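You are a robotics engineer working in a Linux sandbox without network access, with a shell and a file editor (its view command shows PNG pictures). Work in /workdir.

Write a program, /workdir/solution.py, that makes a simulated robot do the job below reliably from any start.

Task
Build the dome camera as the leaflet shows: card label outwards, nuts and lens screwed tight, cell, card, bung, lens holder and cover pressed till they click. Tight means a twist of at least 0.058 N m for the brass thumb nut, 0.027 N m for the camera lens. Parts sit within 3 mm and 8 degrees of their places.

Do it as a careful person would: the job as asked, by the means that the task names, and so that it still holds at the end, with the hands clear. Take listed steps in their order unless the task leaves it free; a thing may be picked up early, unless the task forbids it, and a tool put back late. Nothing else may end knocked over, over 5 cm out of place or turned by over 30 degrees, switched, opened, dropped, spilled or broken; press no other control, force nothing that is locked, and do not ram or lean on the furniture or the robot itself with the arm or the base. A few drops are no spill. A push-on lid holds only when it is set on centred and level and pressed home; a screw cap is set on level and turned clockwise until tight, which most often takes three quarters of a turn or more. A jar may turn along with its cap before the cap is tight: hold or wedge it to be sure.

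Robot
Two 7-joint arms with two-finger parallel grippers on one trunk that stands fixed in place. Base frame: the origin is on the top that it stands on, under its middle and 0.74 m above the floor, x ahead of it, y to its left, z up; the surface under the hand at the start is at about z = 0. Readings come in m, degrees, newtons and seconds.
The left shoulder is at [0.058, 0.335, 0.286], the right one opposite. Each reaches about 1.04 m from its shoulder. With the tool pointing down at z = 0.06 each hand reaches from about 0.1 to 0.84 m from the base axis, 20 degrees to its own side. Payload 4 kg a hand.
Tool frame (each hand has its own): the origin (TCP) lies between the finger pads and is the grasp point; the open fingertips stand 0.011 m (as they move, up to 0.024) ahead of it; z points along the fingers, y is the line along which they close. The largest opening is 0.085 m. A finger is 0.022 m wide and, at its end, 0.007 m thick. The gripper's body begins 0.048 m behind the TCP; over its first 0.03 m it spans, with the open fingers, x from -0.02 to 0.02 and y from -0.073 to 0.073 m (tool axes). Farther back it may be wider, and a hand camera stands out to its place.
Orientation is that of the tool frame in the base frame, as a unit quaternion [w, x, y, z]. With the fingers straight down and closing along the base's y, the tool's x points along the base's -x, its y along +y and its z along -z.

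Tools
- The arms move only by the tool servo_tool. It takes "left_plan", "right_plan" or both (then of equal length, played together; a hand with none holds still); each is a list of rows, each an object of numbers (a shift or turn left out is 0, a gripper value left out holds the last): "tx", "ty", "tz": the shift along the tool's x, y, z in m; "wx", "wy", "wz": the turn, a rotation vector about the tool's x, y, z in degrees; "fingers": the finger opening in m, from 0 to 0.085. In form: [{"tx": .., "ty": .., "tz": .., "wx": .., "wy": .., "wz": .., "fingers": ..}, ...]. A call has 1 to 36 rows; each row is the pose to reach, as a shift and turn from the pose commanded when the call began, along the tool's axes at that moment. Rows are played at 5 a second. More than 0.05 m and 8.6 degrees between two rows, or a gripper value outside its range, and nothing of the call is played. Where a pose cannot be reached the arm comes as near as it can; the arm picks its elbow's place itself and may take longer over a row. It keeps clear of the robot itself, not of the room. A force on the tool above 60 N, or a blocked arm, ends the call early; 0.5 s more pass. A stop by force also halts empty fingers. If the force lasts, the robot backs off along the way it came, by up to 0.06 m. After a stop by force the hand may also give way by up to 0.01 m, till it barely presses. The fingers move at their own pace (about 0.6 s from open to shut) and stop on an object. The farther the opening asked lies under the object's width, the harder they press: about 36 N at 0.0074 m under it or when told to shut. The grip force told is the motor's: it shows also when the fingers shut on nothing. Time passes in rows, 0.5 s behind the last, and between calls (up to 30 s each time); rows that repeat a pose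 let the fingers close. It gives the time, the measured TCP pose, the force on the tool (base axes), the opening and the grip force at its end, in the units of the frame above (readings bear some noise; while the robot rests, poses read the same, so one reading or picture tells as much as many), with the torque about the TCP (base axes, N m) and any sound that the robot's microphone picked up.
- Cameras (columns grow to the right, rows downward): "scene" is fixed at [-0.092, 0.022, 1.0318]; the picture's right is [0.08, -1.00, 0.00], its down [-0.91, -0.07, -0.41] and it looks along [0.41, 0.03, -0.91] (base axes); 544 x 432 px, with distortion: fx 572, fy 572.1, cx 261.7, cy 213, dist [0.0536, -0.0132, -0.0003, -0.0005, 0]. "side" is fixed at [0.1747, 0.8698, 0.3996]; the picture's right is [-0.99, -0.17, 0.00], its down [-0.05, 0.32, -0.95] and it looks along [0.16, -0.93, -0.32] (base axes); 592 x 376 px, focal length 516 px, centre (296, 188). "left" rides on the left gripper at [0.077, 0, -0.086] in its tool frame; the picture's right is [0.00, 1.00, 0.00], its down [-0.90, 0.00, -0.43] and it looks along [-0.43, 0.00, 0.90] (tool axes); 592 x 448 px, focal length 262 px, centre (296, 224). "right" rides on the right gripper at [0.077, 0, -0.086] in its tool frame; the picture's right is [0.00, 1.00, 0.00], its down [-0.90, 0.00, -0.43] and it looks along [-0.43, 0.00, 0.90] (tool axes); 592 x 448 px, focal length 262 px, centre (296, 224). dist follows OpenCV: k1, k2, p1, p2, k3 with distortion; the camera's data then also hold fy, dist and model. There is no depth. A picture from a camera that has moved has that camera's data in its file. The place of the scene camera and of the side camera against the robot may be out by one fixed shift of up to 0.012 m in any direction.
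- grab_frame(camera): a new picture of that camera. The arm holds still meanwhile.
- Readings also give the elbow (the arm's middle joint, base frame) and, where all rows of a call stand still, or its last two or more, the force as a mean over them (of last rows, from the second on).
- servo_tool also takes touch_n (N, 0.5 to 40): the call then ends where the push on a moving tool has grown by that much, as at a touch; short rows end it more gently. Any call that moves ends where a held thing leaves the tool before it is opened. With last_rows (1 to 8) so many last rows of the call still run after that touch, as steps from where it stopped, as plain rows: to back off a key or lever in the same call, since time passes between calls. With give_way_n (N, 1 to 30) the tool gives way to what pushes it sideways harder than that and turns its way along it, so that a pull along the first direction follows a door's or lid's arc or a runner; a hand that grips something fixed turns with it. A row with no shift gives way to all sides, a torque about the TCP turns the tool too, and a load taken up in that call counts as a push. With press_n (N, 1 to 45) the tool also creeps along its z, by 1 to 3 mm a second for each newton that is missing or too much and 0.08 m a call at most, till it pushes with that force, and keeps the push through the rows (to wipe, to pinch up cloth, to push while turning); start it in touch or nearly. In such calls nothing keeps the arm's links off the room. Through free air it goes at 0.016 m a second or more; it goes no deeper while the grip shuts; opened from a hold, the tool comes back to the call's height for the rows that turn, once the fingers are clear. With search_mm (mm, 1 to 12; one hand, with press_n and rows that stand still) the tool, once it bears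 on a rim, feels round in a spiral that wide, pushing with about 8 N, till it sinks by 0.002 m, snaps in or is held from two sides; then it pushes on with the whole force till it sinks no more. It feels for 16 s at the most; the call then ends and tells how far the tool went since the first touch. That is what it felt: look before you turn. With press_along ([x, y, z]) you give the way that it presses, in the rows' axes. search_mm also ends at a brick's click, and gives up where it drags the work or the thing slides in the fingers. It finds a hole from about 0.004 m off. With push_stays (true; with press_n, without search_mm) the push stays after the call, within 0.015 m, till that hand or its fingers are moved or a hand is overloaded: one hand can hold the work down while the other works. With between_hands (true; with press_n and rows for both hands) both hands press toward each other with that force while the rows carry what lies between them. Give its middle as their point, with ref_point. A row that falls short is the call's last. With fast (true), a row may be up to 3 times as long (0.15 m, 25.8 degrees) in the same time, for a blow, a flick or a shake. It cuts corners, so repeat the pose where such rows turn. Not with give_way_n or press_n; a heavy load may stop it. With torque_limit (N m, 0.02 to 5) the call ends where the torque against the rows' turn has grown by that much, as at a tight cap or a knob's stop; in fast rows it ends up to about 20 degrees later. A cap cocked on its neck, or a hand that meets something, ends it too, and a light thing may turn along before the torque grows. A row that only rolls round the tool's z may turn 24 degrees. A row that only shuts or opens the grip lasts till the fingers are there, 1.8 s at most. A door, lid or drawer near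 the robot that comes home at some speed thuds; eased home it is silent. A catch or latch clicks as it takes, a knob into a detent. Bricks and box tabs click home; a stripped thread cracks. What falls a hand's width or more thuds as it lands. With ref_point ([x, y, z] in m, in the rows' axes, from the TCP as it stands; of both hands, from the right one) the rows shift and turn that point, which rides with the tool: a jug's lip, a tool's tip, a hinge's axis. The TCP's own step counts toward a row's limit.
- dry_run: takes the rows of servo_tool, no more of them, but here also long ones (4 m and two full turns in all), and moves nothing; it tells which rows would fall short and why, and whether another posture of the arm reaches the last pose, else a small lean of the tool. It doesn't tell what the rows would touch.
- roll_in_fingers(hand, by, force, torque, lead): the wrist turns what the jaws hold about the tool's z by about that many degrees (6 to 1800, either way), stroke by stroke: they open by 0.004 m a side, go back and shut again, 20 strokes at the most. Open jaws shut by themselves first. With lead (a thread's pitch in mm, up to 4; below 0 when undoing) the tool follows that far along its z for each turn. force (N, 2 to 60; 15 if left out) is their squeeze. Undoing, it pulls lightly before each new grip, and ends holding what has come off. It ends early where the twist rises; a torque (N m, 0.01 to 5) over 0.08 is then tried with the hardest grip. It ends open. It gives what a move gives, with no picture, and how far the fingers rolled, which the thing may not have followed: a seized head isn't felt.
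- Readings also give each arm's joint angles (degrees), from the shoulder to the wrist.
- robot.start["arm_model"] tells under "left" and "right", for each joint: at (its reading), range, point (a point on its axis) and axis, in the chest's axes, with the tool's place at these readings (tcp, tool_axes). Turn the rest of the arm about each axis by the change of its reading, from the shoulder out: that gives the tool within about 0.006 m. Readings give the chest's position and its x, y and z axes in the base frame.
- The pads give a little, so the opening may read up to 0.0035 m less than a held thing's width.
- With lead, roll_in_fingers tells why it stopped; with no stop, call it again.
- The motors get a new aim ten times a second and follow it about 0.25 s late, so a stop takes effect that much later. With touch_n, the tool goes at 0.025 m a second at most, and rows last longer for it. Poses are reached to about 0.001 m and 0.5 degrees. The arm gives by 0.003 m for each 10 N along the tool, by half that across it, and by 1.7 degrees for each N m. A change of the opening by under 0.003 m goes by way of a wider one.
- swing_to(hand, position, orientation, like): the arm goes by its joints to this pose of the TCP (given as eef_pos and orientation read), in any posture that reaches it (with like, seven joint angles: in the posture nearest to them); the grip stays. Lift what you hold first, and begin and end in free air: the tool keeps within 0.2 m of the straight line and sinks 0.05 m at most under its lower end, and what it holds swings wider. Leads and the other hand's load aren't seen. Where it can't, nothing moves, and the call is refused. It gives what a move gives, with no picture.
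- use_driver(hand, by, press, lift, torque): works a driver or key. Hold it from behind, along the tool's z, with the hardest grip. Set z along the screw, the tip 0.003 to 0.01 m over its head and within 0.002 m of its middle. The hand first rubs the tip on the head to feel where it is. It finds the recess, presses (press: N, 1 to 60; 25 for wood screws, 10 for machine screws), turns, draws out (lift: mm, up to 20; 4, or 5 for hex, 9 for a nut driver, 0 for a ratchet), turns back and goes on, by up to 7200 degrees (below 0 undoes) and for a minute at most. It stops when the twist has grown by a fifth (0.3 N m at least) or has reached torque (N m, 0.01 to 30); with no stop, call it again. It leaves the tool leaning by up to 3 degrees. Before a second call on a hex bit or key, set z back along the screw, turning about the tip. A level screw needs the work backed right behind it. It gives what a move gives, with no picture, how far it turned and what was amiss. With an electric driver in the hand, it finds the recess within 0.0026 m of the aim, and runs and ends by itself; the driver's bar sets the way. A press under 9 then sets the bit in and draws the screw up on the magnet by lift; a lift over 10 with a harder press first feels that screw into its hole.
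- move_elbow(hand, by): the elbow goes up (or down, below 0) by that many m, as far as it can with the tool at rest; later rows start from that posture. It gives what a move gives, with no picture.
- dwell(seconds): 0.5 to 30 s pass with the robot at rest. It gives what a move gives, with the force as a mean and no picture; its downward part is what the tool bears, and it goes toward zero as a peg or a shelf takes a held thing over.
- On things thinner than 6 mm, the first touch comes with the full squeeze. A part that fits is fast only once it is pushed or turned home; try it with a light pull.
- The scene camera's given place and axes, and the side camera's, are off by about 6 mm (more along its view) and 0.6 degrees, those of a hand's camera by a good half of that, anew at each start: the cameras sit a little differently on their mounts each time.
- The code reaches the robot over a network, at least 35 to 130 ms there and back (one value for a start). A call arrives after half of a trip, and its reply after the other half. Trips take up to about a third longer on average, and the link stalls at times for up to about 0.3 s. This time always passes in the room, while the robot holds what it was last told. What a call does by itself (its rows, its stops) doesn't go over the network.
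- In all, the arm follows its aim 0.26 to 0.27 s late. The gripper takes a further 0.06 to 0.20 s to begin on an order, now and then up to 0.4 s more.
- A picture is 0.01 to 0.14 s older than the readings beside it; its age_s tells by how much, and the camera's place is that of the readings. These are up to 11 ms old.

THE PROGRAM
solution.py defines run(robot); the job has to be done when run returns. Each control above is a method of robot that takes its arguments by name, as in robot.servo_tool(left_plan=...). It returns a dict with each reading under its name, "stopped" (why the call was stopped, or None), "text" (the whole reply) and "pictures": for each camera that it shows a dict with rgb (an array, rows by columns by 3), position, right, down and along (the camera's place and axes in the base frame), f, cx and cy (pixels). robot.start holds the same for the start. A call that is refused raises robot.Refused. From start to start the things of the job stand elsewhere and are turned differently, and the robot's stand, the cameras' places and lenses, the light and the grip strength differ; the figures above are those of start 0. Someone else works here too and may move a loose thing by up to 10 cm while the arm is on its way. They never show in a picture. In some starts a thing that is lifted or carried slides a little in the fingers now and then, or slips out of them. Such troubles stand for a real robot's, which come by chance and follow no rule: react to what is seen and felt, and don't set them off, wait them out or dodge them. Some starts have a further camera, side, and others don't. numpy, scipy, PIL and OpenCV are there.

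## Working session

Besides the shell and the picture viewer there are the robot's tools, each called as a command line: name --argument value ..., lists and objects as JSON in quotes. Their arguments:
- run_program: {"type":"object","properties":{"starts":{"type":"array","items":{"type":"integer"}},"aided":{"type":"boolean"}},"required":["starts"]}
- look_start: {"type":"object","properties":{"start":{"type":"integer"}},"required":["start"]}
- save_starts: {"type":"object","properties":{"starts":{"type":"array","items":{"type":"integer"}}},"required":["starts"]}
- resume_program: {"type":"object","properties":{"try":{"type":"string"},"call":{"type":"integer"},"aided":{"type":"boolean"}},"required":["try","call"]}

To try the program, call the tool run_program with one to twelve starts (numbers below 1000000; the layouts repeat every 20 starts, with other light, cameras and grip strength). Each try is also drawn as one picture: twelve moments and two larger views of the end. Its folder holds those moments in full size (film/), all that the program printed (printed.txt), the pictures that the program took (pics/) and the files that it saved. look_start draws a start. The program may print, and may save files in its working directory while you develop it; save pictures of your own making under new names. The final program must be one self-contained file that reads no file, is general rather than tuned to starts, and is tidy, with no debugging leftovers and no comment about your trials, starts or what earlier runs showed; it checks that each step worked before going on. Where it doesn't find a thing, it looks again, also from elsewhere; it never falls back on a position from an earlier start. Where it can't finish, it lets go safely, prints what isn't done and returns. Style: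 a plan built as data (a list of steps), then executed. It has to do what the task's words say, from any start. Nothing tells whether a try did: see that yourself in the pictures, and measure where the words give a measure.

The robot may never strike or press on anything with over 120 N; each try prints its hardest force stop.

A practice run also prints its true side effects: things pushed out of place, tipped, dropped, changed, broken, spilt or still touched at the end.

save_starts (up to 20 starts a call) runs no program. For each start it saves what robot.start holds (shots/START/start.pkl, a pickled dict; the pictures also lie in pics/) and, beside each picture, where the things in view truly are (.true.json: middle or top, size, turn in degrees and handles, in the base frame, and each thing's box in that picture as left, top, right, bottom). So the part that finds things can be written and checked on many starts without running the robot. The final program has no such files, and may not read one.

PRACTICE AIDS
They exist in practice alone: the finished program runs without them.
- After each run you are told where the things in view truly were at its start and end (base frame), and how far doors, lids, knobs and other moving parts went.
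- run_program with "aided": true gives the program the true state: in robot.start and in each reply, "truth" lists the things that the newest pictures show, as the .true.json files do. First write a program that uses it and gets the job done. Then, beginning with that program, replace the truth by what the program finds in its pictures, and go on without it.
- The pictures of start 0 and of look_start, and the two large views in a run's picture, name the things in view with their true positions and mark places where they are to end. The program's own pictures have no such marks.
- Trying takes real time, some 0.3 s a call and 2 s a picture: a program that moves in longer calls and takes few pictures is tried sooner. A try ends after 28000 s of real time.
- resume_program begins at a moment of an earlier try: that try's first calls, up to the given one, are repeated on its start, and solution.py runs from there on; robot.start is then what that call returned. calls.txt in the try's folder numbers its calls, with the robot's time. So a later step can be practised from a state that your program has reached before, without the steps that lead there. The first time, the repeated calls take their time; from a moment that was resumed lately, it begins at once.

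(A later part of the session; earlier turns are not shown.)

```bash
cd /workdir && cp -r src src_019; grep -h "^# END" runs/019_*/log.txt | tr '\n' ' '; echo; grep -c DEVIATES runs/019_*/log.txt | tr '\n' ' '; grep -l "leant\|blocked" runs/019_*/log.txt; ./lg 019_start17 "STEP 4" 150 190 "PIC|dwell|servo . [0-9]+ p .*op 85.1 g 0 $|swing" | head -90
```

```text
# END 2117.6 cpu 323.741069697 # END 2070.8 cpu 343.98397013 # END 1972.9 cpu 272.714757785 # END 1890.4 cpu 260.215967812 # END 2186.6 cpu 517.355384067 # END 2190.4 cpu 8149.95784424 # END 1912.3 cpu 268.914799528 # END 1944.4 cpu 435.570203994 # END 2036.5 cpu 302.052575768 # END 2106.7 cpu 305.564369611 # END 2292.1 cpu 309.207291758 # END 2098.2 cpu 304.438648844 
runs/019_start10/log.txt:3 runs/019_start12/log.txt:0 runs/019_start13/log.txt:3 runs/019_start15/log.txt:2 runs/019_start16/log.txt:9 runs/019_start17/log.txt:2 runs/019_start18/log.txt:2 runs/019_start19/log.txt:1 runs/019_start3/log.txt:3 runs/019_start5/log.txt:2 runs/019_start6/log.txt:2 runs/019_start7/log.txt:4 # === STEP 4 blue board call 326 t 633.9
327 t636 servo r 6 p [285.3 137.4 82.2] yaw -90.1 tilt 0.2 F [0.4, 0.4, -0.3] Tz -0.01 op 85.3 g 0 
330 t641 servo r 12 p [292.8 144.7 126.1] yaw -7.6 tilt 0.0 F [0.5, 0.3, 0.7] Tz 0.0 op 85.3 g 0 
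331 t643 servo r 2 p [290.6 145.6 81.8] yaw 0.1 tilt 0.1 F [0.0, -0.7, -1.2] Tz 0.0 op 85.3 g 0 
# identify 2 views: blue board [284.8 144.7 22.8] tilt 0 yaw 0.2 s 0.70 ERR [-0.2 -0.3 -0.2] true tilt 0 yaw -90 cpu 0.4
# seated no cpu 0.0
# choose right grasp [284.8 144.7 34.2] yaw -90 tilt 0 goal [ 0. 0. 20.] yaw 0 tilt 0 cpu 0.2
334 t648 servo r 12 p [285.9 145.4 125.4] yaw -82.3 tilt 0.1 F [0.2, 0.1, 0.1] Tz 0.02 op 67.9 g 0 
335 t649 servo r 2 p [285.4 145.5 95.2] yaw -89.8 tilt 0.1 F [0.0, -0.1, -0.3] Tz 0.04 op 67.9 g 0 
336 t650 servo r 1 p [286.4 145.2 52.3] yaw -89.8 tilt 0.1 F [-0.8, 0.5, 0.0] Tz 0.01 op 67.9 g 0 
# shift_of [-0. 0.4 0. ] score 0.64 ERR [-0.3 0.1 -0.2] true tilt 0 yaw -90 cpu 0.1
339 t652 servo r 1 p [286.2 144.7 51.2] yaw -89.8 tilt 0.1 F [0.4, -0.7, 0.0] Tz -0.01 op 67.9 g 0 
340 t653 servo r 1 p [285.3 145.5 51.2] yaw -89.8 tilt 0.1 F [0.1, 1.3, 0.0] Tz -0.03 op 67.9 g 0 
341 t654 servo r 1 p [285.4 145.4 51. ] yaw -89.8 tilt 0.1 F [-0.2, -0.1, -0.6] Tz -0.02 op 67.9 g 0 
342 t655 servo r 1 p [283.8 145.3 50.9] yaw -89.8 tilt 0.1 F [0.2, -0.1, 0.0] Tz 0.01 op 67.9 g 0 
343 t656 servo r 1 {'touch_n': 4} p [283.6 144.1 34.4] yaw -89.8 tilt 0.1 F [0.7, -0.3, 0.1] Tz 0.0 op 67.9 g 0 
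344 t657 servo r 1 p [283.6 144.2 34.9] yaw -89.8 tilt 0.1 F [-0.5, -0.4, -0.9] Tz -0.03 op 67.9 g 0 
345 t658 servo r 1 p [284.1 145.2 33.7] yaw -89.8 tilt 0.1 F [-0.1, 0.2, 0.0] Tz -0.03 op 67.9 g 0 
346 t659 servo r 1 p [284.1 145.1 34.9] yaw -89.8 tilt 0.1 F [-0.7, -0.3, 0.3] Tz 0.01 op 67.9 g 0 
347 t660 servo r 1 p [284.8 145.7 33.8] yaw -89.8 tilt 0.1 F [-0.2, 0.3, -0.8] Tz 0.01 op 67.9 g 0 
348 t662 servo r 2 p [284.8 145.7 33.7] yaw -89.8 tilt 0.1 F [-0.3, -0.8, -0.2] Tz 0.02 op 56.1 g 32 
# take width 56.1 foot 17.3 cpu 0.5
349 t663 servo r 1 {'touch_n': 12} p [284.5 146. 53.7] yaw -89.8 tilt 0.1 F [0.4, 0.0, 0.2] Tz -0.01 op 56.1 g 32 
350 t664 servo r 1 p [285. 146.4 69.9] yaw -89.8 tilt 0.1 F [-0.7, -0.1, -0.2] Tz 0.01 op 56.1 g 32 
351 t665 servo r 7 p [285.1 145.3 70.4] yaw -89.8 tilt 0.0 F [-0.3, -0.5, 1.5] Tz -0.01 op 0.0 g 26 S1: the held thing left the tool  S1: the held thing left the tool; the commanded pose is 
# TROUBLE in travel : the right arm did not get through: S1: the held thing left the tool
# TROUBLE in bring : the right arm did not get through: S1: the held thing left the tool
# TROUBLE in insert : the right arm did not get through: S1: the held thing left the tool
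# RECOVER
352 t666 servo r 2 p [284.4 145.8 70.2] yaw -89.8 tilt 0.1 F [0.0, 0.0, 0.2] Tz 0.01 op 2.0 g 0 
353 t667 servo r 2 p [283.9 146.3 130.9] yaw -89.8 tilt 0.2 F [-0.3, 0.6, 0.1] Tz 0.01 op 2.0 g 0 
354 t668 servo r 4 p [310.7 83.7 143.5] yaw -117.9 tilt 0.4 F [-0.8, -0.9, -0.1] Tz -0.01 op 85.2 g 0 
357 t673 servo r 11 p [278.9 73.4 142.4] yaw -35.4 tilt 0.3 F [0.0, 0.4, -0.1] Tz 0.04 op 85.2 g 0 
358 t674 servo r 1 p [276.6 72.3 142.5] yaw -28.1 tilt 0.1 F [-0.4, 0.5, 0.2] Tz -0.01 op 85.2 g 0 
# scout 2 cpu 0.6
# search missing []
# cpu 36.3
# recover done cpu 36.3
361 t706 servo r 4 p [277.2 141.3 82.5] yaw -30.0 tilt 0.2 F [1.0, 0.1, 0.0] Tz 0.0 op 85.2 g 0 
364 t711 servo r 13 p [266.8 142. 124.5] yaw -112.7 tilt 0.4 F [0.6, -0.6, -0.7] Tz 0.03 op 85.2 g 0 
365 t714 servo r 7 p [261.7 141.9 80.2] yaw -150.2 tilt 0.3 F [0.3, 0.2, 0.5] Tz -0.02 op 85.2 g 0 
# identify 2 views: blue board [270.4 145. 22.5] tilt 0 yaw 2.8 s 0.68 ERR [-0.6 0. -0.5] true tilt 0 yaw -87 cpu 15.1
# seated no cpu 0.0
# choose right grasp [270.4 145. 37.5] yaw 93 tilt 0 goal [ 0. 0. 20.] yaw 0 tilt 0 cpu 0.4
368 t734 servo r 3 p [262.2 141.3 179.8] yaw -150.1 tilt 0.4 F [0.5, 0.6, 1.1] Tz 0.01 op 68.3 g 0 
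371 t743 servo r 2 p [270.9 145.3 97.8] yaw 92.8 tilt 0.3 F [-0.4, 0.2, 0.1] Tz -0.01 op 68.3 g 0 
372 t744 servo r 2 p [270.1 146.9 50.6] yaw 92.8 tilt 0.0 F [0.1, -0.2, 0.0] Tz 0.0 op 68.3 g 0 
# shift_of [0.7 0. 0. ] score 0.58 ERR [ 0.1 0. -0.5] true tilt 0 yaw -87 cpu 0.1
375 t747 servo r 1 p [270.8 146. 50.8] yaw 92.8 tilt 0.0 F [-0.2, 0.1, 0.0] Tz 0.04 op 68.3 g 0 
376 t748 servo r 1 p [271.6 145.4 50.9] yaw 92.8 tilt 0.2 F [-1.2, -0.8, -1.4] Tz -0.04 op 68.3 g 0 
377 t748 servo r 1 p [270.7 144.9 50.7] yaw 92.8 tilt 0.2 F [0.3, 0.0, -0.5] Tz -0.01 op 68.3 g 0 
378 t750 servo r 1 {'touch_n': 4} p [271.5 143.9 37.4] yaw 92.8 tilt 0.0 F [-0.1, -0.1, 0.0] Tz 0.02 op 68.3 g 0 
379 t750 servo r 1 p [271.5 144. 37.7] yaw 92.8 tilt 0.2 F [0.8, 0.1, 0.8] Tz 0.0 op 68.3 g 0 
380 t751 servo r 1 p [270.8 144.7 37.9] yaw 92.8 tilt 0.2 F [-0.1, 0.9, -0.4] Tz 0.04 op 68.3 g 0 
381 t752 servo r 2 p [270.8 144.7 37.7] yaw 92.8 tilt 0.2 F [0.4, 0.9, 0.1] Tz 0.01 op 60.4 g 0 
382 t754 servo r 4 {'touch_n': 1.5} p [270.5 144.9 35.5] yaw 92.8 tilt 0.0 F [-0.5, 0.2, -0.2] Tz 0.02 op 60.4 g 0 
383 t755 servo r 2 p [273. 145.1 36. ] yaw 92.4 tilt 0.6 F [2.7, 0.6, 1.9] Tz -0.01 op 55.9 g 32 
# take width 55.9 foot 17.0 cpu 2.8
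384 t757 servo r 1 {'touch_n': 12} p [272.7 143.9 56.3] yaw 92.6 tilt 0.4 F [0.5, 0.0, 0.9] Tz 0.04 op 55.9 g 32 
385 t758 servo r 1 p [272.6 143.4 70.5] yaw 92.5 tilt 0.8 F [0.3, -0.1, 0.2] Tz 0.05 op 55.9 g 31 
386 t760 servo r 7 p [269.4 -20.5 78.6] yaw 90.0 tilt 0.2 F [1.3, 0.3, 0.4] Tz -0.01 op 0.0 g 26 S7: the held thing left the tool  S7: the held thing left the tool; the commanded pose is now
# TROUBLE in travel : the right arm did not get through: S7: the held thing left the tool
# TROUBLE in bring : the right arm did not get through: S7: the held thing left the tool
# TROUBLE in insert : the right arm did not get through: S7: the held thing left the tool
# RECOVER
387 t762 servo r 2 p [269.5 -20.4 78.6] yaw 90.0 tilt 0.2 F [-0.3, 0.5, 0.3] Tz 0.04 op 2.1 g 0 
388 t763 servo r 2 p [268.5 -20.8 139.7] yaw 90.0 tilt 0.4 F [-0.2, -0.1, -0.4] Tz 0.02 op 2.1 g 0 
389 t766 servo r 11 p [255.8 54.7 142.9] yaw 168.9 tilt 0.3 F [0.4, -0.2, 0.2] Tz -0.01 op 85.3 g 0 
392 t769 servo r 6 p [251.2 74.6 143.1] yaw -145.9 tilt 0.1 F [-0.3, 0.2, -0.5] Tz 0.02 op 85.3 g 0 
# scout 2 cpu 0.5
395 t801 servo r 3 p [265.3 17.2 86.4] yaw -150.2 tilt 0.1 F [-0.5, -0.8, -0.3] Tz 0.01 op 85.3 g 0 
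398 t806 servo r 10 p [274.4 18.1 125.8] yaw -82.7 tilt 0.5 F [0.7, -0.1, 0.1] Tz 0.02 op 85.3 g 0 
399 t807 servo r 4 p [277.4 17. 88.7] yaw -60.1 tilt 0.3 F [-0.3, 0.5, -0.2] Tz -0.03 op 85.3 g 0 
# identify 2 views: blue board [276.6 26. 37.2] tilt 10 yaw -6.8 s 0.18 ERR [ 0.6 -1. -6.8] true tilt 7 yaw -90 cpu 8.9
402 t819 servo r 4 p [279.2 -2.3 142.1] yaw -38.9 tilt 0.3 F [-0.3, -0.2, -0.4] Tz -0.01 op 85.3 g 0 
405 t822 servo r 5 p [209.7 156.9 143.9] yaw -39.0 tilt 0.3 F [-0.8, 0.3, 0.1] Tz 0.02 op 85.3 g 0 
408 t826 servo r 8 p [421.7 -85.2 144.5] yaw -39.0 tilt 0.3 F [1.2, -1.3, -0.5] Tz 0.0 op 85.3 g 0 
411 t829 servo r 5 p [350.9 76.6 143.4] yaw -39.0 tilt 0.1 F [-0.6, -0.5, 0.8] Tz 0.02 op 85.3 g 0 
# scout 4 cpu 0.8
414 t861 servo r 4 p [282.7 22.2 98.2] yaw -30.1 tilt 0.1 F [-0.5, -0.5, 0.2] Tz 0.05 op 85.3 g 0 
417 t865 servo r 8 p [275.6 22.2 125. ] yaw -82.5 tilt 0.2 F [-0.1, 0.8, 0.9] Tz 0.0 op 85.3 g 0 
418 t868 servo r 10 p [267.4 21.2 98.2] yaw -150.2 tilt 0.3 F [0.3, -0.2, 0.5] Tz 0.01 op 85.3 g 0 
# identify 2 views: blue board [275.9 27.6 44.1] tilt 7 yaw -0.1 s 0.71 ERR [-0.1 0.6 0.1] true tilt 7 yaw -90 cpu 19.1
# search missing []
# cpu 667.8
# recover done cpu 667.8
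421 t890 servo r 3 p [268.9 22.8 103. ] yaw -150.1 tilt 0.3 F [0.7, -0.1, 0.1] Tz 0.02 op 85.3 g 0 
424 t894 servo r 10 p [277.1 21.9 124.4] yaw -82.5 tilt 0.4 F [0.8, 0.6, 0.0] Tz 0.0 op 85.3 g 0 
425 t895 servo r 4 p [280.6 19.6 102. ] yaw -60.0 tilt 0.3 F [0.4, 0.4, 0.3] Tz 0.01 op 85.3 g 0 
# identify 2 views: blue board [275.9 27.6 44.1] tilt 7 yaw -0.1 s 0.72 ERR [-0.1 0.6 0.1] true tilt 7 yaw -90 cpu 19.0
```

```bash
cd /workdir && ls && wc -l src/* && ls runs | tail -20 && cat lg lx build
```

```text
__pycache__
build
dev
lg
lx
pics
runs
shots
solution.py
src
src_019
src_old1
src_old2
src_old3
start0
tru.py
v
  145 src/a_geometry.py
  351 src/b_arm.py
  152 src/c_kit.py
  273 src/d_vision.py
  164 src/e_bench.py
  257 src/f_find.py
  239 src/g_plan.py
  302 src/h_build.py
 1883 total
018_start16
018_start17
018_start18
018_start19
018_start3
018_start5
018_start6
018_start7
019_start10
019_start12
019_start13
019_start15
019_start16
019_start17
019_start18
019_start19
019_start3
019_start5
019_start6
019_start7
#!/bin/bash
# lg run from-pattern [n] [width] [exclude]
sed -E 's/ j3 -?[0-9]+ j7 -?[0-9]+//; s/ +/ /g; s/np.float64//g; s/; the commanded pose is now the measured one//; s/; the commanded pose now lies on the row.s line, as far along as the tool got//g; s/\{.stopped in row[^}]*\}//; s/stopped in row ([0-9]+) \((left|right) hand\)/S\1/g; s/the force on the tool changed by as much as was asked/touch/g; s/it sank and bears again, or is held from two sides/sank/g; s/the (left|right) tool went since the first touch/went/g;s/([0-9]\.[0-9][0-9])[0-9]{3,}/\1/g' /workdir/runs/$1/log.txt | awk -v p="$2" '$0~p{f=1} f' | grep -vE "${5:-PIC|dwell}" | head -${3:-60} | cut -c1-${4:-200}
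#!/bin/bash
# lx run pattern n [extra exclude]: contact calls only
./lg $1 "$2" 4000 400 "PIC|dwell|# travel|^[0-9]+ t[0-9]+ (servo|swing) . [0-9]+ p .*g [0-9]+ $|^# (press|lower)${4:+|$4}" | sed -E "s/, 'press_along': \[[^]]*\]//; s/'force': 20, //; s/the twist at the wrist rose to the torque asked for/TIGHT/; s/ fingers rolled:.*//; s/ heard: .*//; s/servo //; s/ cpu [0-9.]+//; s/['{}]//g; s/ S[0-9]+: touch$//; s/(S[0-9]+: sank).*/\1/" | head -$3 | cut -c1-190
#!/bin/bash
# usage: build [dev files...]
cd /workdir; cat src/*.py "$@" > solution.py; python -m py_compile solution.py && wc -l solution.py
```

```bash
cd /workdir && cat src/a_geometry* src/b_arm*
```

```text
"""Builds the dome camera with two arms, guided by the hand cameras and by touch.

Lengths are in metres and angles in degrees; tables of sizes are written in millimetres.
"""
import re
from contextlib import suppress
from dataclasses import dataclass, field, replace
from functools import cached_property, lru_cache
from heapq import heapify, heappop, heappush
from itertools import islice, product

import cv2
import numpy as np
from scipy.optimize import least_squares
from scipy.spatial.transform import Rotation

MM = 0.001
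X, Y, Z = np.eye(3)


class Trouble(Exception):
    """A move, a look or a fit did not work out."""


# ---------------------------------------------------------------- geometry

def mm(*values):
    return np.array(values, float) * MM


def unit(vector):
    return vector / np.maximum(np.linalg.norm(vector, axis=-1, keepdims=True), 1e-12)


def wrap(angle, period=360):
    return (angle + period / 2) % period - period / 2


def turn(rotvec):
    return cv2.Rodrigues(np.radians(np.asarray(rotvec, float)))[0]


def rotvec_of(matrix):
    return Rotation.from_matrix(matrix).as_rotvec(degrees=True)


def heading(vector):
    return np.degrees(np.arctan2(vector[1], vector[0]))


def angle_between(first, second):
    return np.degrees(np.arccos(np.clip(unit(first) @ unit(second), -1, 1)))


def flat_distance(first, second):
    return np.linalg.norm((first - second)[..., :2], axis=-1)


def tool_axes(yaw, lean=0):
    """Fingers down. At yaw 0 the camera is on the robot's side; a lean above 0 lowers the camera."""
    return turn(Z * yaw) @ turn(-Y * lean) @ np.diag([-1.0, 1.0, -1.0])


@dataclass
class Pose:
    at: np.ndarray
    axes: np.ndarray = field(default_factory=lambda: np.eye(3))

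    def __matmul__(self, other):
        return Pose(self.place(other.at), self.axes @ other.axes)

    def place(self, points):
        return points @ self.axes.T + self.at

    def local(self, points):
        return (points - self.at) @ self.axes

    def inverse(self):
        return Pose(-self.at @ self.axes, self.axes.T)

    def shifted(self, shift):
        return Pose(self.at + shift, self.axes)

    def backed(self, distance):
        return self.shifted(-self.axes[:, 2] * distance)

    @property
    def yaw(self):
        return heading(self.axes[:, 1]) - 90

    @property
    def tilt(self):
        return angle_between(self.axes[:, 2], Z)


@dataclass
class Solid:
    """A box or a cylinder about its pose, given by half sizes. A cylinder may have a bore."""
    pose: Pose
    half: np.ndarray
    round: bool = False
    paint: str = ""
    bore: float = 0.0

    def distance(self, points):
        offset = np.abs(self.pose.local(points))
        over = offset - self.half
        if self.round:
            radius = np.hypot(offset[:, 0], offset[:, 1])
            over = np.c_[np.maximum(radius - self.half[0], self.bore - radius if self.bore else -1), over[:, 2]]
        return np.linalg.norm(np.maximum(over, 0), axis=1) + np.minimum(over.max(axis=1), 0)

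    @cached_property
    def bounds(self):
        reach = np.abs(self.pose.axes) @ self.half
        return self.pose.at - reach, self.pose.at + reach

    def moved(self, pose):
        return replace(self, pose=pose @ self.pose)

    def corners(self):
        around = circle(12)[:, :2] if self.round else product((-1, 1), (-1, 1))
        return self.pose.place(np.array([(x, y, z) for x, y in around for z in (-1, 1)]) * self.half)


def circle(count):
    angles = np.arange(count) * 2 * np.pi / count
    return np.c_[np.cos(angles), np.sin(angles), np.zeros(count)]


def block(xs, ys, zs, paint=""):
    ends = np.sort(mm(xs, ys, zs))
    return Solid(Pose(ends.mean(axis=1)), np.ptp(ends, axis=1) / 2, False, paint)


def post(x, y, radius, zs, paint="", bore=0):
    return Solid(Pose(mm(x, y, np.mean(zs))), mm(radius, radius, np.ptp(zs) / 2), True, paint, bore * MM)


def clearance(solids, points, radii=0.0, below=0.012):
    """The least gap, up to 0.012 m, between balls about the points and the solids that aren't that far below them all."""
    reach = np.reshape(radii, (-1, 1))
    low, high = (points - reach).min(axis=0) - [0.012, 0.012, below], (points + reach).max(axis=0) + 0.012
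    near = [solid for solid in solids if np.all(solid.bounds[0] < high) and np.all(solid.bounds[1] > low)]
    return min([0.012] + [(solid.distance(points) - radii).min() for solid in near])

# ---------------------------------------------------------------- the arms

WIDE = 0.085
STRIDE, LADEN_STRIDE = 0.044, 0.026
EXITS = ((0.125, 0), (0.18, 0), (0.18, 0.08), (0.24, 0.16))
TABLE_MIDDLE = np.array([0.33, 0, 0])
PARK_Z = 0.52
ROOM = 0.004
EASY_RANGES = np.array([140, 180, 105, 180, 180, 180, 180])
ROW_KEYS = ("tx", "ty", "tz", "wx", "wy", "wz")
TRUNK = [post(0, 0, 55, (0, 110)), block((-90, 80), (-32, 32), (70, 110)), block((-250, 25), (-25, 25), (100, 900))]


def tip_reach(opening):
    """How far the fingertips stand ahead of the TCP."""
    return np.sqrt(0.0575 ** 2 - (opening / 2 - 0.0055) ** 2) - 0.033


def hand_blocks(opening):
    """The pads, their backs, the linkage, the body and the cameras, in the tool frame."""
    gap, tip = opening / 2 / MM, tip_reach(opening) / MM
    finger = [((-11, 11), (gap, gap + 7), (tip - 38, tip)), ((-8, 8), (gap + 7, gap + 13.5), (tip - 38, tip - 6)),
              ((-16, 16), (gap + 1, gap + 30), (tip - 56, tip - 38)),
              ((-20, 20), (gap, max(gap + 31, 67)), (-95, tip - 56))]
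    blocks = [block(xs, np.multiply(ys, side), zs) for xs, ys, zs in finger for side in (1, -1)]
    return blocks + [block((-20, 20), (-42, 42), (-80, -48)), block((-39, 39), (-42, 42), (-150, -90)),
                     block((-56, -20), (-16, 16), (-122, -77)), block((62, 91), (-16, 16), (-120, -80)),
                     block((40, 102), (-16, 16), (-120, -100)), block((30, 90), (-46, 46), (-190, -130))]


@lru_cache(maxsize=None)
def _hand_points(opening_mm):
    points = []
    for index, solid in enumerate(hand_blocks(opening_mm * MM)):
        counts = np.ceil(solid.half * 2 / (0.004 if index < 4 else 0.012)).astype(int) + 1
        grid = np.array(list(product(*(np.linspace(-1, 1, n) for n in counts))))
        points.append(solid.pose.place(grid[np.abs(grid).max(axis=1) == 1] * solid.half))
    return np.vstack(points)


def hand_points(opening):
    return _hand_points(round(opening / MM))


def upper(shape):
    """The points of a hand's shape that lie behind the fingers."""
    return shape[shape[:, 2] < -0.04]


def between(start, goal, pivot=None, long_way=False, stride=STRIDE):
    """Poses from start to goal, a row apart: straight, or on an arc about the pivot."""
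    spin = wrap(goal.yaw - start.yaw)
    if long_way:
        spin -= np.copysign(360, spin)
    rest = rotvec_of((turn(Z * spin) @ start.axes).T @ goal.axes)
    pivot, sweep = (start.at, 0) if pivot is None else (pivot, wrap(heading(goal.at - pivot) - heading(start.at - pivot)))
    first, last = start.at - pivot, turn(-Z * sweep) @ (goal.at - pivot)
    arc = np.radians(sweep) * max(np.hypot(*first[:2]), np.hypot(*last[:2]))
    count = int(max(np.hypot(np.linalg.norm(last - first), arc) / stride, np.hypot(spin, np.linalg.norm(rest)) / 7.8)) + 1
    return [Pose(pivot + turn(Z * sweep * s) @ (first + (last - first) * s), turn(Z * spin * s) @ start.axes @ turn(rest * s))
            for s in np.linspace(0, 1, count + 1)[1:]]


def leg(start, goal):
    return between(start, goal) if np.linalg.norm(goal.at - start.at) > 0.002 or not np.allclose(start.axes, goal.axes) else []


def exits(pose, low=False):
    """Poses to travel by, above this one or else level with it: ever higher, ever nearer to the middle, and also upright."""
    inward = unit((TABLE_MIDDLE - pose.at) * [1, 1, 0])
    attitudes = [pose.axes] + [tool_axes(pose.yaw)] * int(pose.tilt < 165)
    return [pose] * low + [Pose(pose.at + Z * max(0, level - pose.at[2]) + inward * way, axes)
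                           for level, way in EXITS for axes in attitudes]


class Link:
    """The line to the robot. It keeps the newest readings, and whether the catch last heard snapped shut or sprang open."""

    def __init__(self, robot):
        self.robot = robot
        self.reading, self.latched = robot.start, True

    def call(self, control, **arguments):
        try:
            reply = getattr(self.robot, control)(**arguments)
        except self.robot.Refused as refusal:
            raise Trouble(f"{control} was refused: {refusal}") from refusal
        if "left_eef_pos" in reply:
            self.reading = reply
        for sound in re.findall("snap|pop", str(reply.get("heard"))):
            self.latched = sound == "snap"
        return reply


class Arm:
    """One arm: its readings, its kinematics and its moves."""

    def __init__(self, link, name, obstacles):
        self.link, self.name, self.obstacles = link, name, obstacles
        self.side = 1 if name == "left" else -1
        self.other, self.splay, self.aim, self.load = None, 0, self.pose, None
        start = link.robot.start
        model, chest = start["arm_model"][name], Pose(np.array(start["chest position"]), np.array(start["chest axes"]).T)
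        self.zero, self.limits = np.array(model["at"]), np.clip(model["range"], -EASY_RANGES[:, None], EASY_RANGES[:, None])
        self.pivots, self.hinges = chest.place(np.array(model["point"])), unit(np.array(model["axis"]) @ chest.axes.T)
        self.tool = chest @ Pose(np.array(model["tcp"]), turn(rotvec_of(np.array(model["tool_axes"]).T)))
        self.shoulder = np.r_[self.pivots[0][:2], self.pivots[1][2]]
        self.column = post(*self.shoulder[:2] / MM, 52, (0, 340))
        self.far_side = block((-250, 50), (0, -600 * self.side), (100, 900))

    def read(self, what):
        return np.array(self.link.reading[f"{self.name}_{what}"], float)

    @property
    def pose(self):
        return Pose(self.read("eef_pos"), Rotation.from_quat(np.roll(self.read("orientation"), -1)).as_matrix())

    @property
    def joints(self):
        return self.read("joint angles")

    @property
    def opening(self):
        return float(self.read("opening"))

    def forward(self, joints):
        """The tool's pose, and each joint's place and axis."""
        axes, at, pivots, hinges = np.eye(3), np.zeros(3), [], []
        for pivot, hinge, angle in zip(self.pivots, self.hinges, joints - self.zero):
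            pivots.append(axes @ pivot + at)
            hinges.append(axes @ hinge)
            axes = axes @ turn(hinge * angle)
            at = pivots[-1] - axes @ pivot
        return Pose(at, axes) @ self.tool, np.array(pivots), np.array(hinges)

    def solve(self, goal, joints, held=None):
        """The nearest joint angles that reach the goal, as the servo finds them, or None."""
        for _ in range(30):
            tool, pivots, hinges = self.forward(joints)
            error = np.r_[goal.at - tool.at, cv2.Rodrigues(goal.axes @ tool.axes.T)[0].ravel()]
            if np.abs(error).max() < 5e-4:
                return joints
            jacobian = np.vstack([np.cross(hinges, tool.at - pivots).T, hinges.T])
            if held is not None:
                jacobian[:, held] = 0
            step = jacobian.T @ np.linalg.solve(jacobian @ jacobian.T + 1e-5 * np.eye(6), error)
            joints = joints + np.degrees(step) * min(1, 0.5 / np.abs(step).max())
        return None

    def slack(self, joints):
        """How far the joints are from their stops, and the shoulder from its dead point."""
        return min(*(joints - self.limits[:, 0]), *(self.limits[:, 1] - joints), np.hypot(joints[1], abs(joints[2]) - 90) - 27)

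    def balls(self, joints):
        """The links, from the foot to the wrist, as a chain of balls."""
        tool, pivots, _ = self.forward(joints)
        chain = [(pivots[0] - Z * 0.11, pivots[1], 0.05), (pivots[1], pivots[3], 0.058), (pivots[3], pivots[5], 0.052),
                 (pivots[5], tool.backed(0.13).at, 0.048)]
        return (np.vstack([np.linspace(a, b, 12) for a, b, _ in chain]), np.repeat([r for _, _, r in chain], 12))

    def body(self, joints=None):
        """This arm as an obstacle for the other."""
        joints = self.joints if joints is None else joints
        return ([Solid(Pose(centre), np.full(3, radius), True) for centre, radius in zip(*self.balls(joints))][::2]
                + [solid.moved(self.forward(joints)[0]) for solid in hand_blocks(WIDE)])

    def shape(self, opening):
        """Points on the hand and on what it holds, in the tool frame."""
        load = [self.load.pose.place(self.load.kind.corners)] if self.load else []
        return np.vstack([hand_points(opening)[::3]] + load)

    def room(self, joints, solids, shape):
        """The least gap that this posture leaves to the solids, to the arm's own column and to the joints' stops."""
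        centres, radii = self.balls(joints)
        return min(self.slack(joints) * ROOM / 2.5, clearance([self.column], centres[36:], radii[36:]),
                   clearance(solids + [self.far_side], centres[14:], radii[14:]),
                   clearance(solids + [self.column], self.forward(joints)[0].place(shape)))

    def keeps_clear(self, postures, solids, shape, wanted=ROOM):
        """Whether these postures leave room enough. From a cramped first one, it will do that they get no worse."""
        needed = -np.inf
        for joints in postures:
            room = -1 if joints is None else self.room(joints, solids, shape)
            if room < needed:
                return False
            needed = max(needed, min(wanted, room - 0.001))
        return True

    def follow(self, joints, path, solids, shape, wanted=ROOM):
        """The posture in which the servo would end this path, or None if it would not get through."""
        passed = [joints]

        def postures():
            yield joints
            for pose in path:
                passed.append(self.solve(pose, passed[-1]))
                yield passed[-1]

        return passed[-1] if self.keeps_clear(postures(), solids, shape, wanted) else None

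    def postures(self, goal):
        """Postures that reach the goal, the one with the elbow straight above the arm first."""
        azimuth = heading(goal.backed(0.31).at - self.shoulder)
        roll = -self.side * wrap(goal.yaw - azimuth - 180)
        for swivel in (0, 30, -30, 60, -60):
            joints = self.solve(goal, np.array([-self.side * azimuth + 0.7 * swivel, 25, swivel, 100, 0, 60, roll]), held=2)
            if joints is not None:
                yield wrap(joints)

    def servo(self, path, fingers=None, **options):
        """One call through these poses. Its rows count from the pose last commanded, the aim."""
        back, rows = self.aim.inverse(), []
        for pose in path:
            step = back @ pose
            rows.append(dict(zip(ROW_KEYS, np.r_[step.at, rotvec_of(step.axes)].tolist())))
            if fingers is not None:
                rows[-1]["fingers"] = float(np.clip(fingers, 0, WIDE))
        reply = self.link.call("servo_tool", **{f"{self.name}_plan": rows}, **options)
        astray = np.linalg.norm(self.pose.at - path[-1].at) > 0.005
        self.aim = self.pose if reply["stopped"] or astray or "press_n" in options else path[-1]
        return reply

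    def play(self, path, fingers=None):
        """Through these poses in free air."""
        while path:
            turns = [np.linalg.norm(rotvec_of(self.aim.axes.T @ pose.axes)) for pose in path[:36]]
            count = next((i for i, angle in enumerate(turns) if angle > 160), len(turns))
            reply = self.servo(path[:count], fingers)
            if reply["stopped"] or np.linalg.norm(self.pose.at - path[count - 1].at) > 0.008:
                raise Trouble(f"the {self.name} arm did not get through: {reply['stopped'] or 'it fell short'}")
            path = path[count:]

    def move(self, goal, fingers=None):
        self.play(between(self.aim, goal), fingers)

    def settle(self, goal, within=0.0006):
        """Goes to a pose in free air and corrects it till it reads right."""
        self.move(goal)
        for _ in range(3):
            error = self.pose.inverse() @ goal
            tilt = rotvec_of(error.axes)
            if np.hypot(*error.at[:2]) < within and abs(error.at[2]) < 2 * within and np.abs(tilt).max() < 0.7:
                break
            self.move(self.aim @ Pose(0.7 * error.at, turn(0.7 * tilt * (np.abs(tilt) > 0.4))))
        self.aim = goal

    def rest(self, seconds=0.5):
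        return self.link.call("dwell", seconds=seconds)

    def grip(self, opening):
        return self.servo([self.aim] * 2, opening)

    def posture_for(self, goal, solids, shape, onward=(), wanted=ROOM):
        """A posture at the goal from which the onward path can be followed, or None."""
        return next((joints for joints in self.postures(goal) if self.room(joints, solids, shape) > wanted + 0.001
                     and self.follow(joints, onward, solids, upper(shape), wanted) is not None), None)

    def servo_path(self, goal, solids, shape, onward):
        """A path up, across and down to the goal that leaves a good posture for going onward, or None.

        A load is carried low and gently.
        """
        laden = self.load is not None
        pairs = sorted(product(*(enumerate(exits(end, laden)) for end in (self.aim, goal))), key=lambda pair: pair[0][0] + pair[1][0])
        for ((_, top), (_, over)), long_way in product(pairs[:12 + 8 * laden], (False, True)):
            across = between(top, over, self.shoulder, long_way, LADEN_STRIDE if laden else STRIDE)
            path = leg(self.aim, top) + across + leg(over, goal)
            if self.leads_on(path, solids, shape, onward):
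                return path
        return None

    def leads_on(self, path, solids, shape, onward):
        joints = self.follow(self.joints, path, solids, shape)
        return joints is not None and abs(joints[2]) < 75 and self.follow(joints, onward, solids, upper(shape)) is not None

    def stretch(self, path):
        """For how many rows of the path the elbow stays about where it is."""
        joints = self.joints
        for count, pose in enumerate(path, 1):
            joints = self.solve(pose, joints)
            if joints is None or abs(joints[2] - self.joints[2]) > (20 if abs(joints[2]) < 45 else 9):
                return count
        return len(path)

    def swing_path(self, goal, solids, shape, onward):
        """A path up, the postures to swing through by the joints, and the last of these poses; or None."""
        parked = next(self.postures(self.parking(0)))
        for over, top in product(*([pose for pose in exits(end) if pose.at[2] > 0.15] for end in (goal, self.aim))):
            first = self.follow(self.joints, leg(self.aim, top), solids, shape)
            last = self.posture_for(over, solids, shape, leg(over, goal) + list(onward))
            if first is None or last is None or self.follow(last, leg(over, goal), solids, shape) is None:
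                continue
            for stops in ([last], [np.r_[parked[:6], first[6]], last], [parked, last]):
                if self.keeps_clear(np.vstack([np.linspace(a, b, 16) for a, b in zip([first] + stops, stops)]), solids, shape):
                    return leg(self.aim, top), stops
        return None

    def swing(self, joints):
        pose = self.forward(joints)[0]
        reply = self.link.call("swing_to", hand=self.name, position=pose.at.tolist(), like=joints.tolist(),
                               orientation=np.roll(Rotation.from_matrix(pose.axes).as_quat(), 1).tolist())
        self.rest()
        self.aim = self.pose
        if reply["stopped"]:
            raise Trouble(f"the {self.name} arm was stopped: {reply['stopped']}")

    def travel(self, goal, fingers=None, onward=(), detour=True):
        """Goes to a pose in free air, over everything that stands on the table.

        The servo picks the elbow's place itself, so the way is checked anew whenever the elbow has come round a bit.
        """
        solids, shape, path = self.obstacles() + self.other.body(), self.shape(max(fingers or 0, self.opening)), None
        for _ in range(25):
            if not (path and self.leads_on(path, solids, shape, onward)):
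                path = self.servo_path(goal, solids, shape, onward)
            if path is None:
                break
            count = self.stretch(path)
            self.play(path[:count], fingers)
            path = path[count:]
            if not path:
                return
        way = self.swing_path(goal, solids, shape, onward)
        if way:
            self.play(way[0], fingers)
            for joints in way[1]:
                self.swing(joints)
            self.move(goal, fingers)
        elif detour and self.posture_for(goal, solids, shape, onward) is not None:
            self.travel(Pose(TABLE_MIDDLE + [0.04, 0.2 * self.side, 0.2], tool_axes(self.aim.yaw)), fingers, detour=False)
            self.travel(goal, fingers, onward, detour=False)
        else:
            raise Trouble(f"the {self.name} arm has no clear way to its goal")

    def parking(self, roll=None):
        """A pose high up and out to the side, with the wrist rolled by that much, or about as it is now."""
        azimuth, roll = self.side * self.splay, np.clip(self.joints[6], -140, 140) if roll is None else roll
        return Pose(self.shoulder * [1, 1, 0] + turn(Z * azimuth) @ [0.28, 0, PARK_Z], tool_axes(azimuth + 180 - self.side * roll))

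    @property
    def parked(self):
        return np.linalg.norm(self.pose.at - self.parking().at) < 0.03

    def parked_body(self):
        return self.body(None if self.parked else next(self.postures(self.parking())))

    def park(self):
        """Goes out of the other arm's way."""
        if not self.parked:
            self.travel(self.parking())
```

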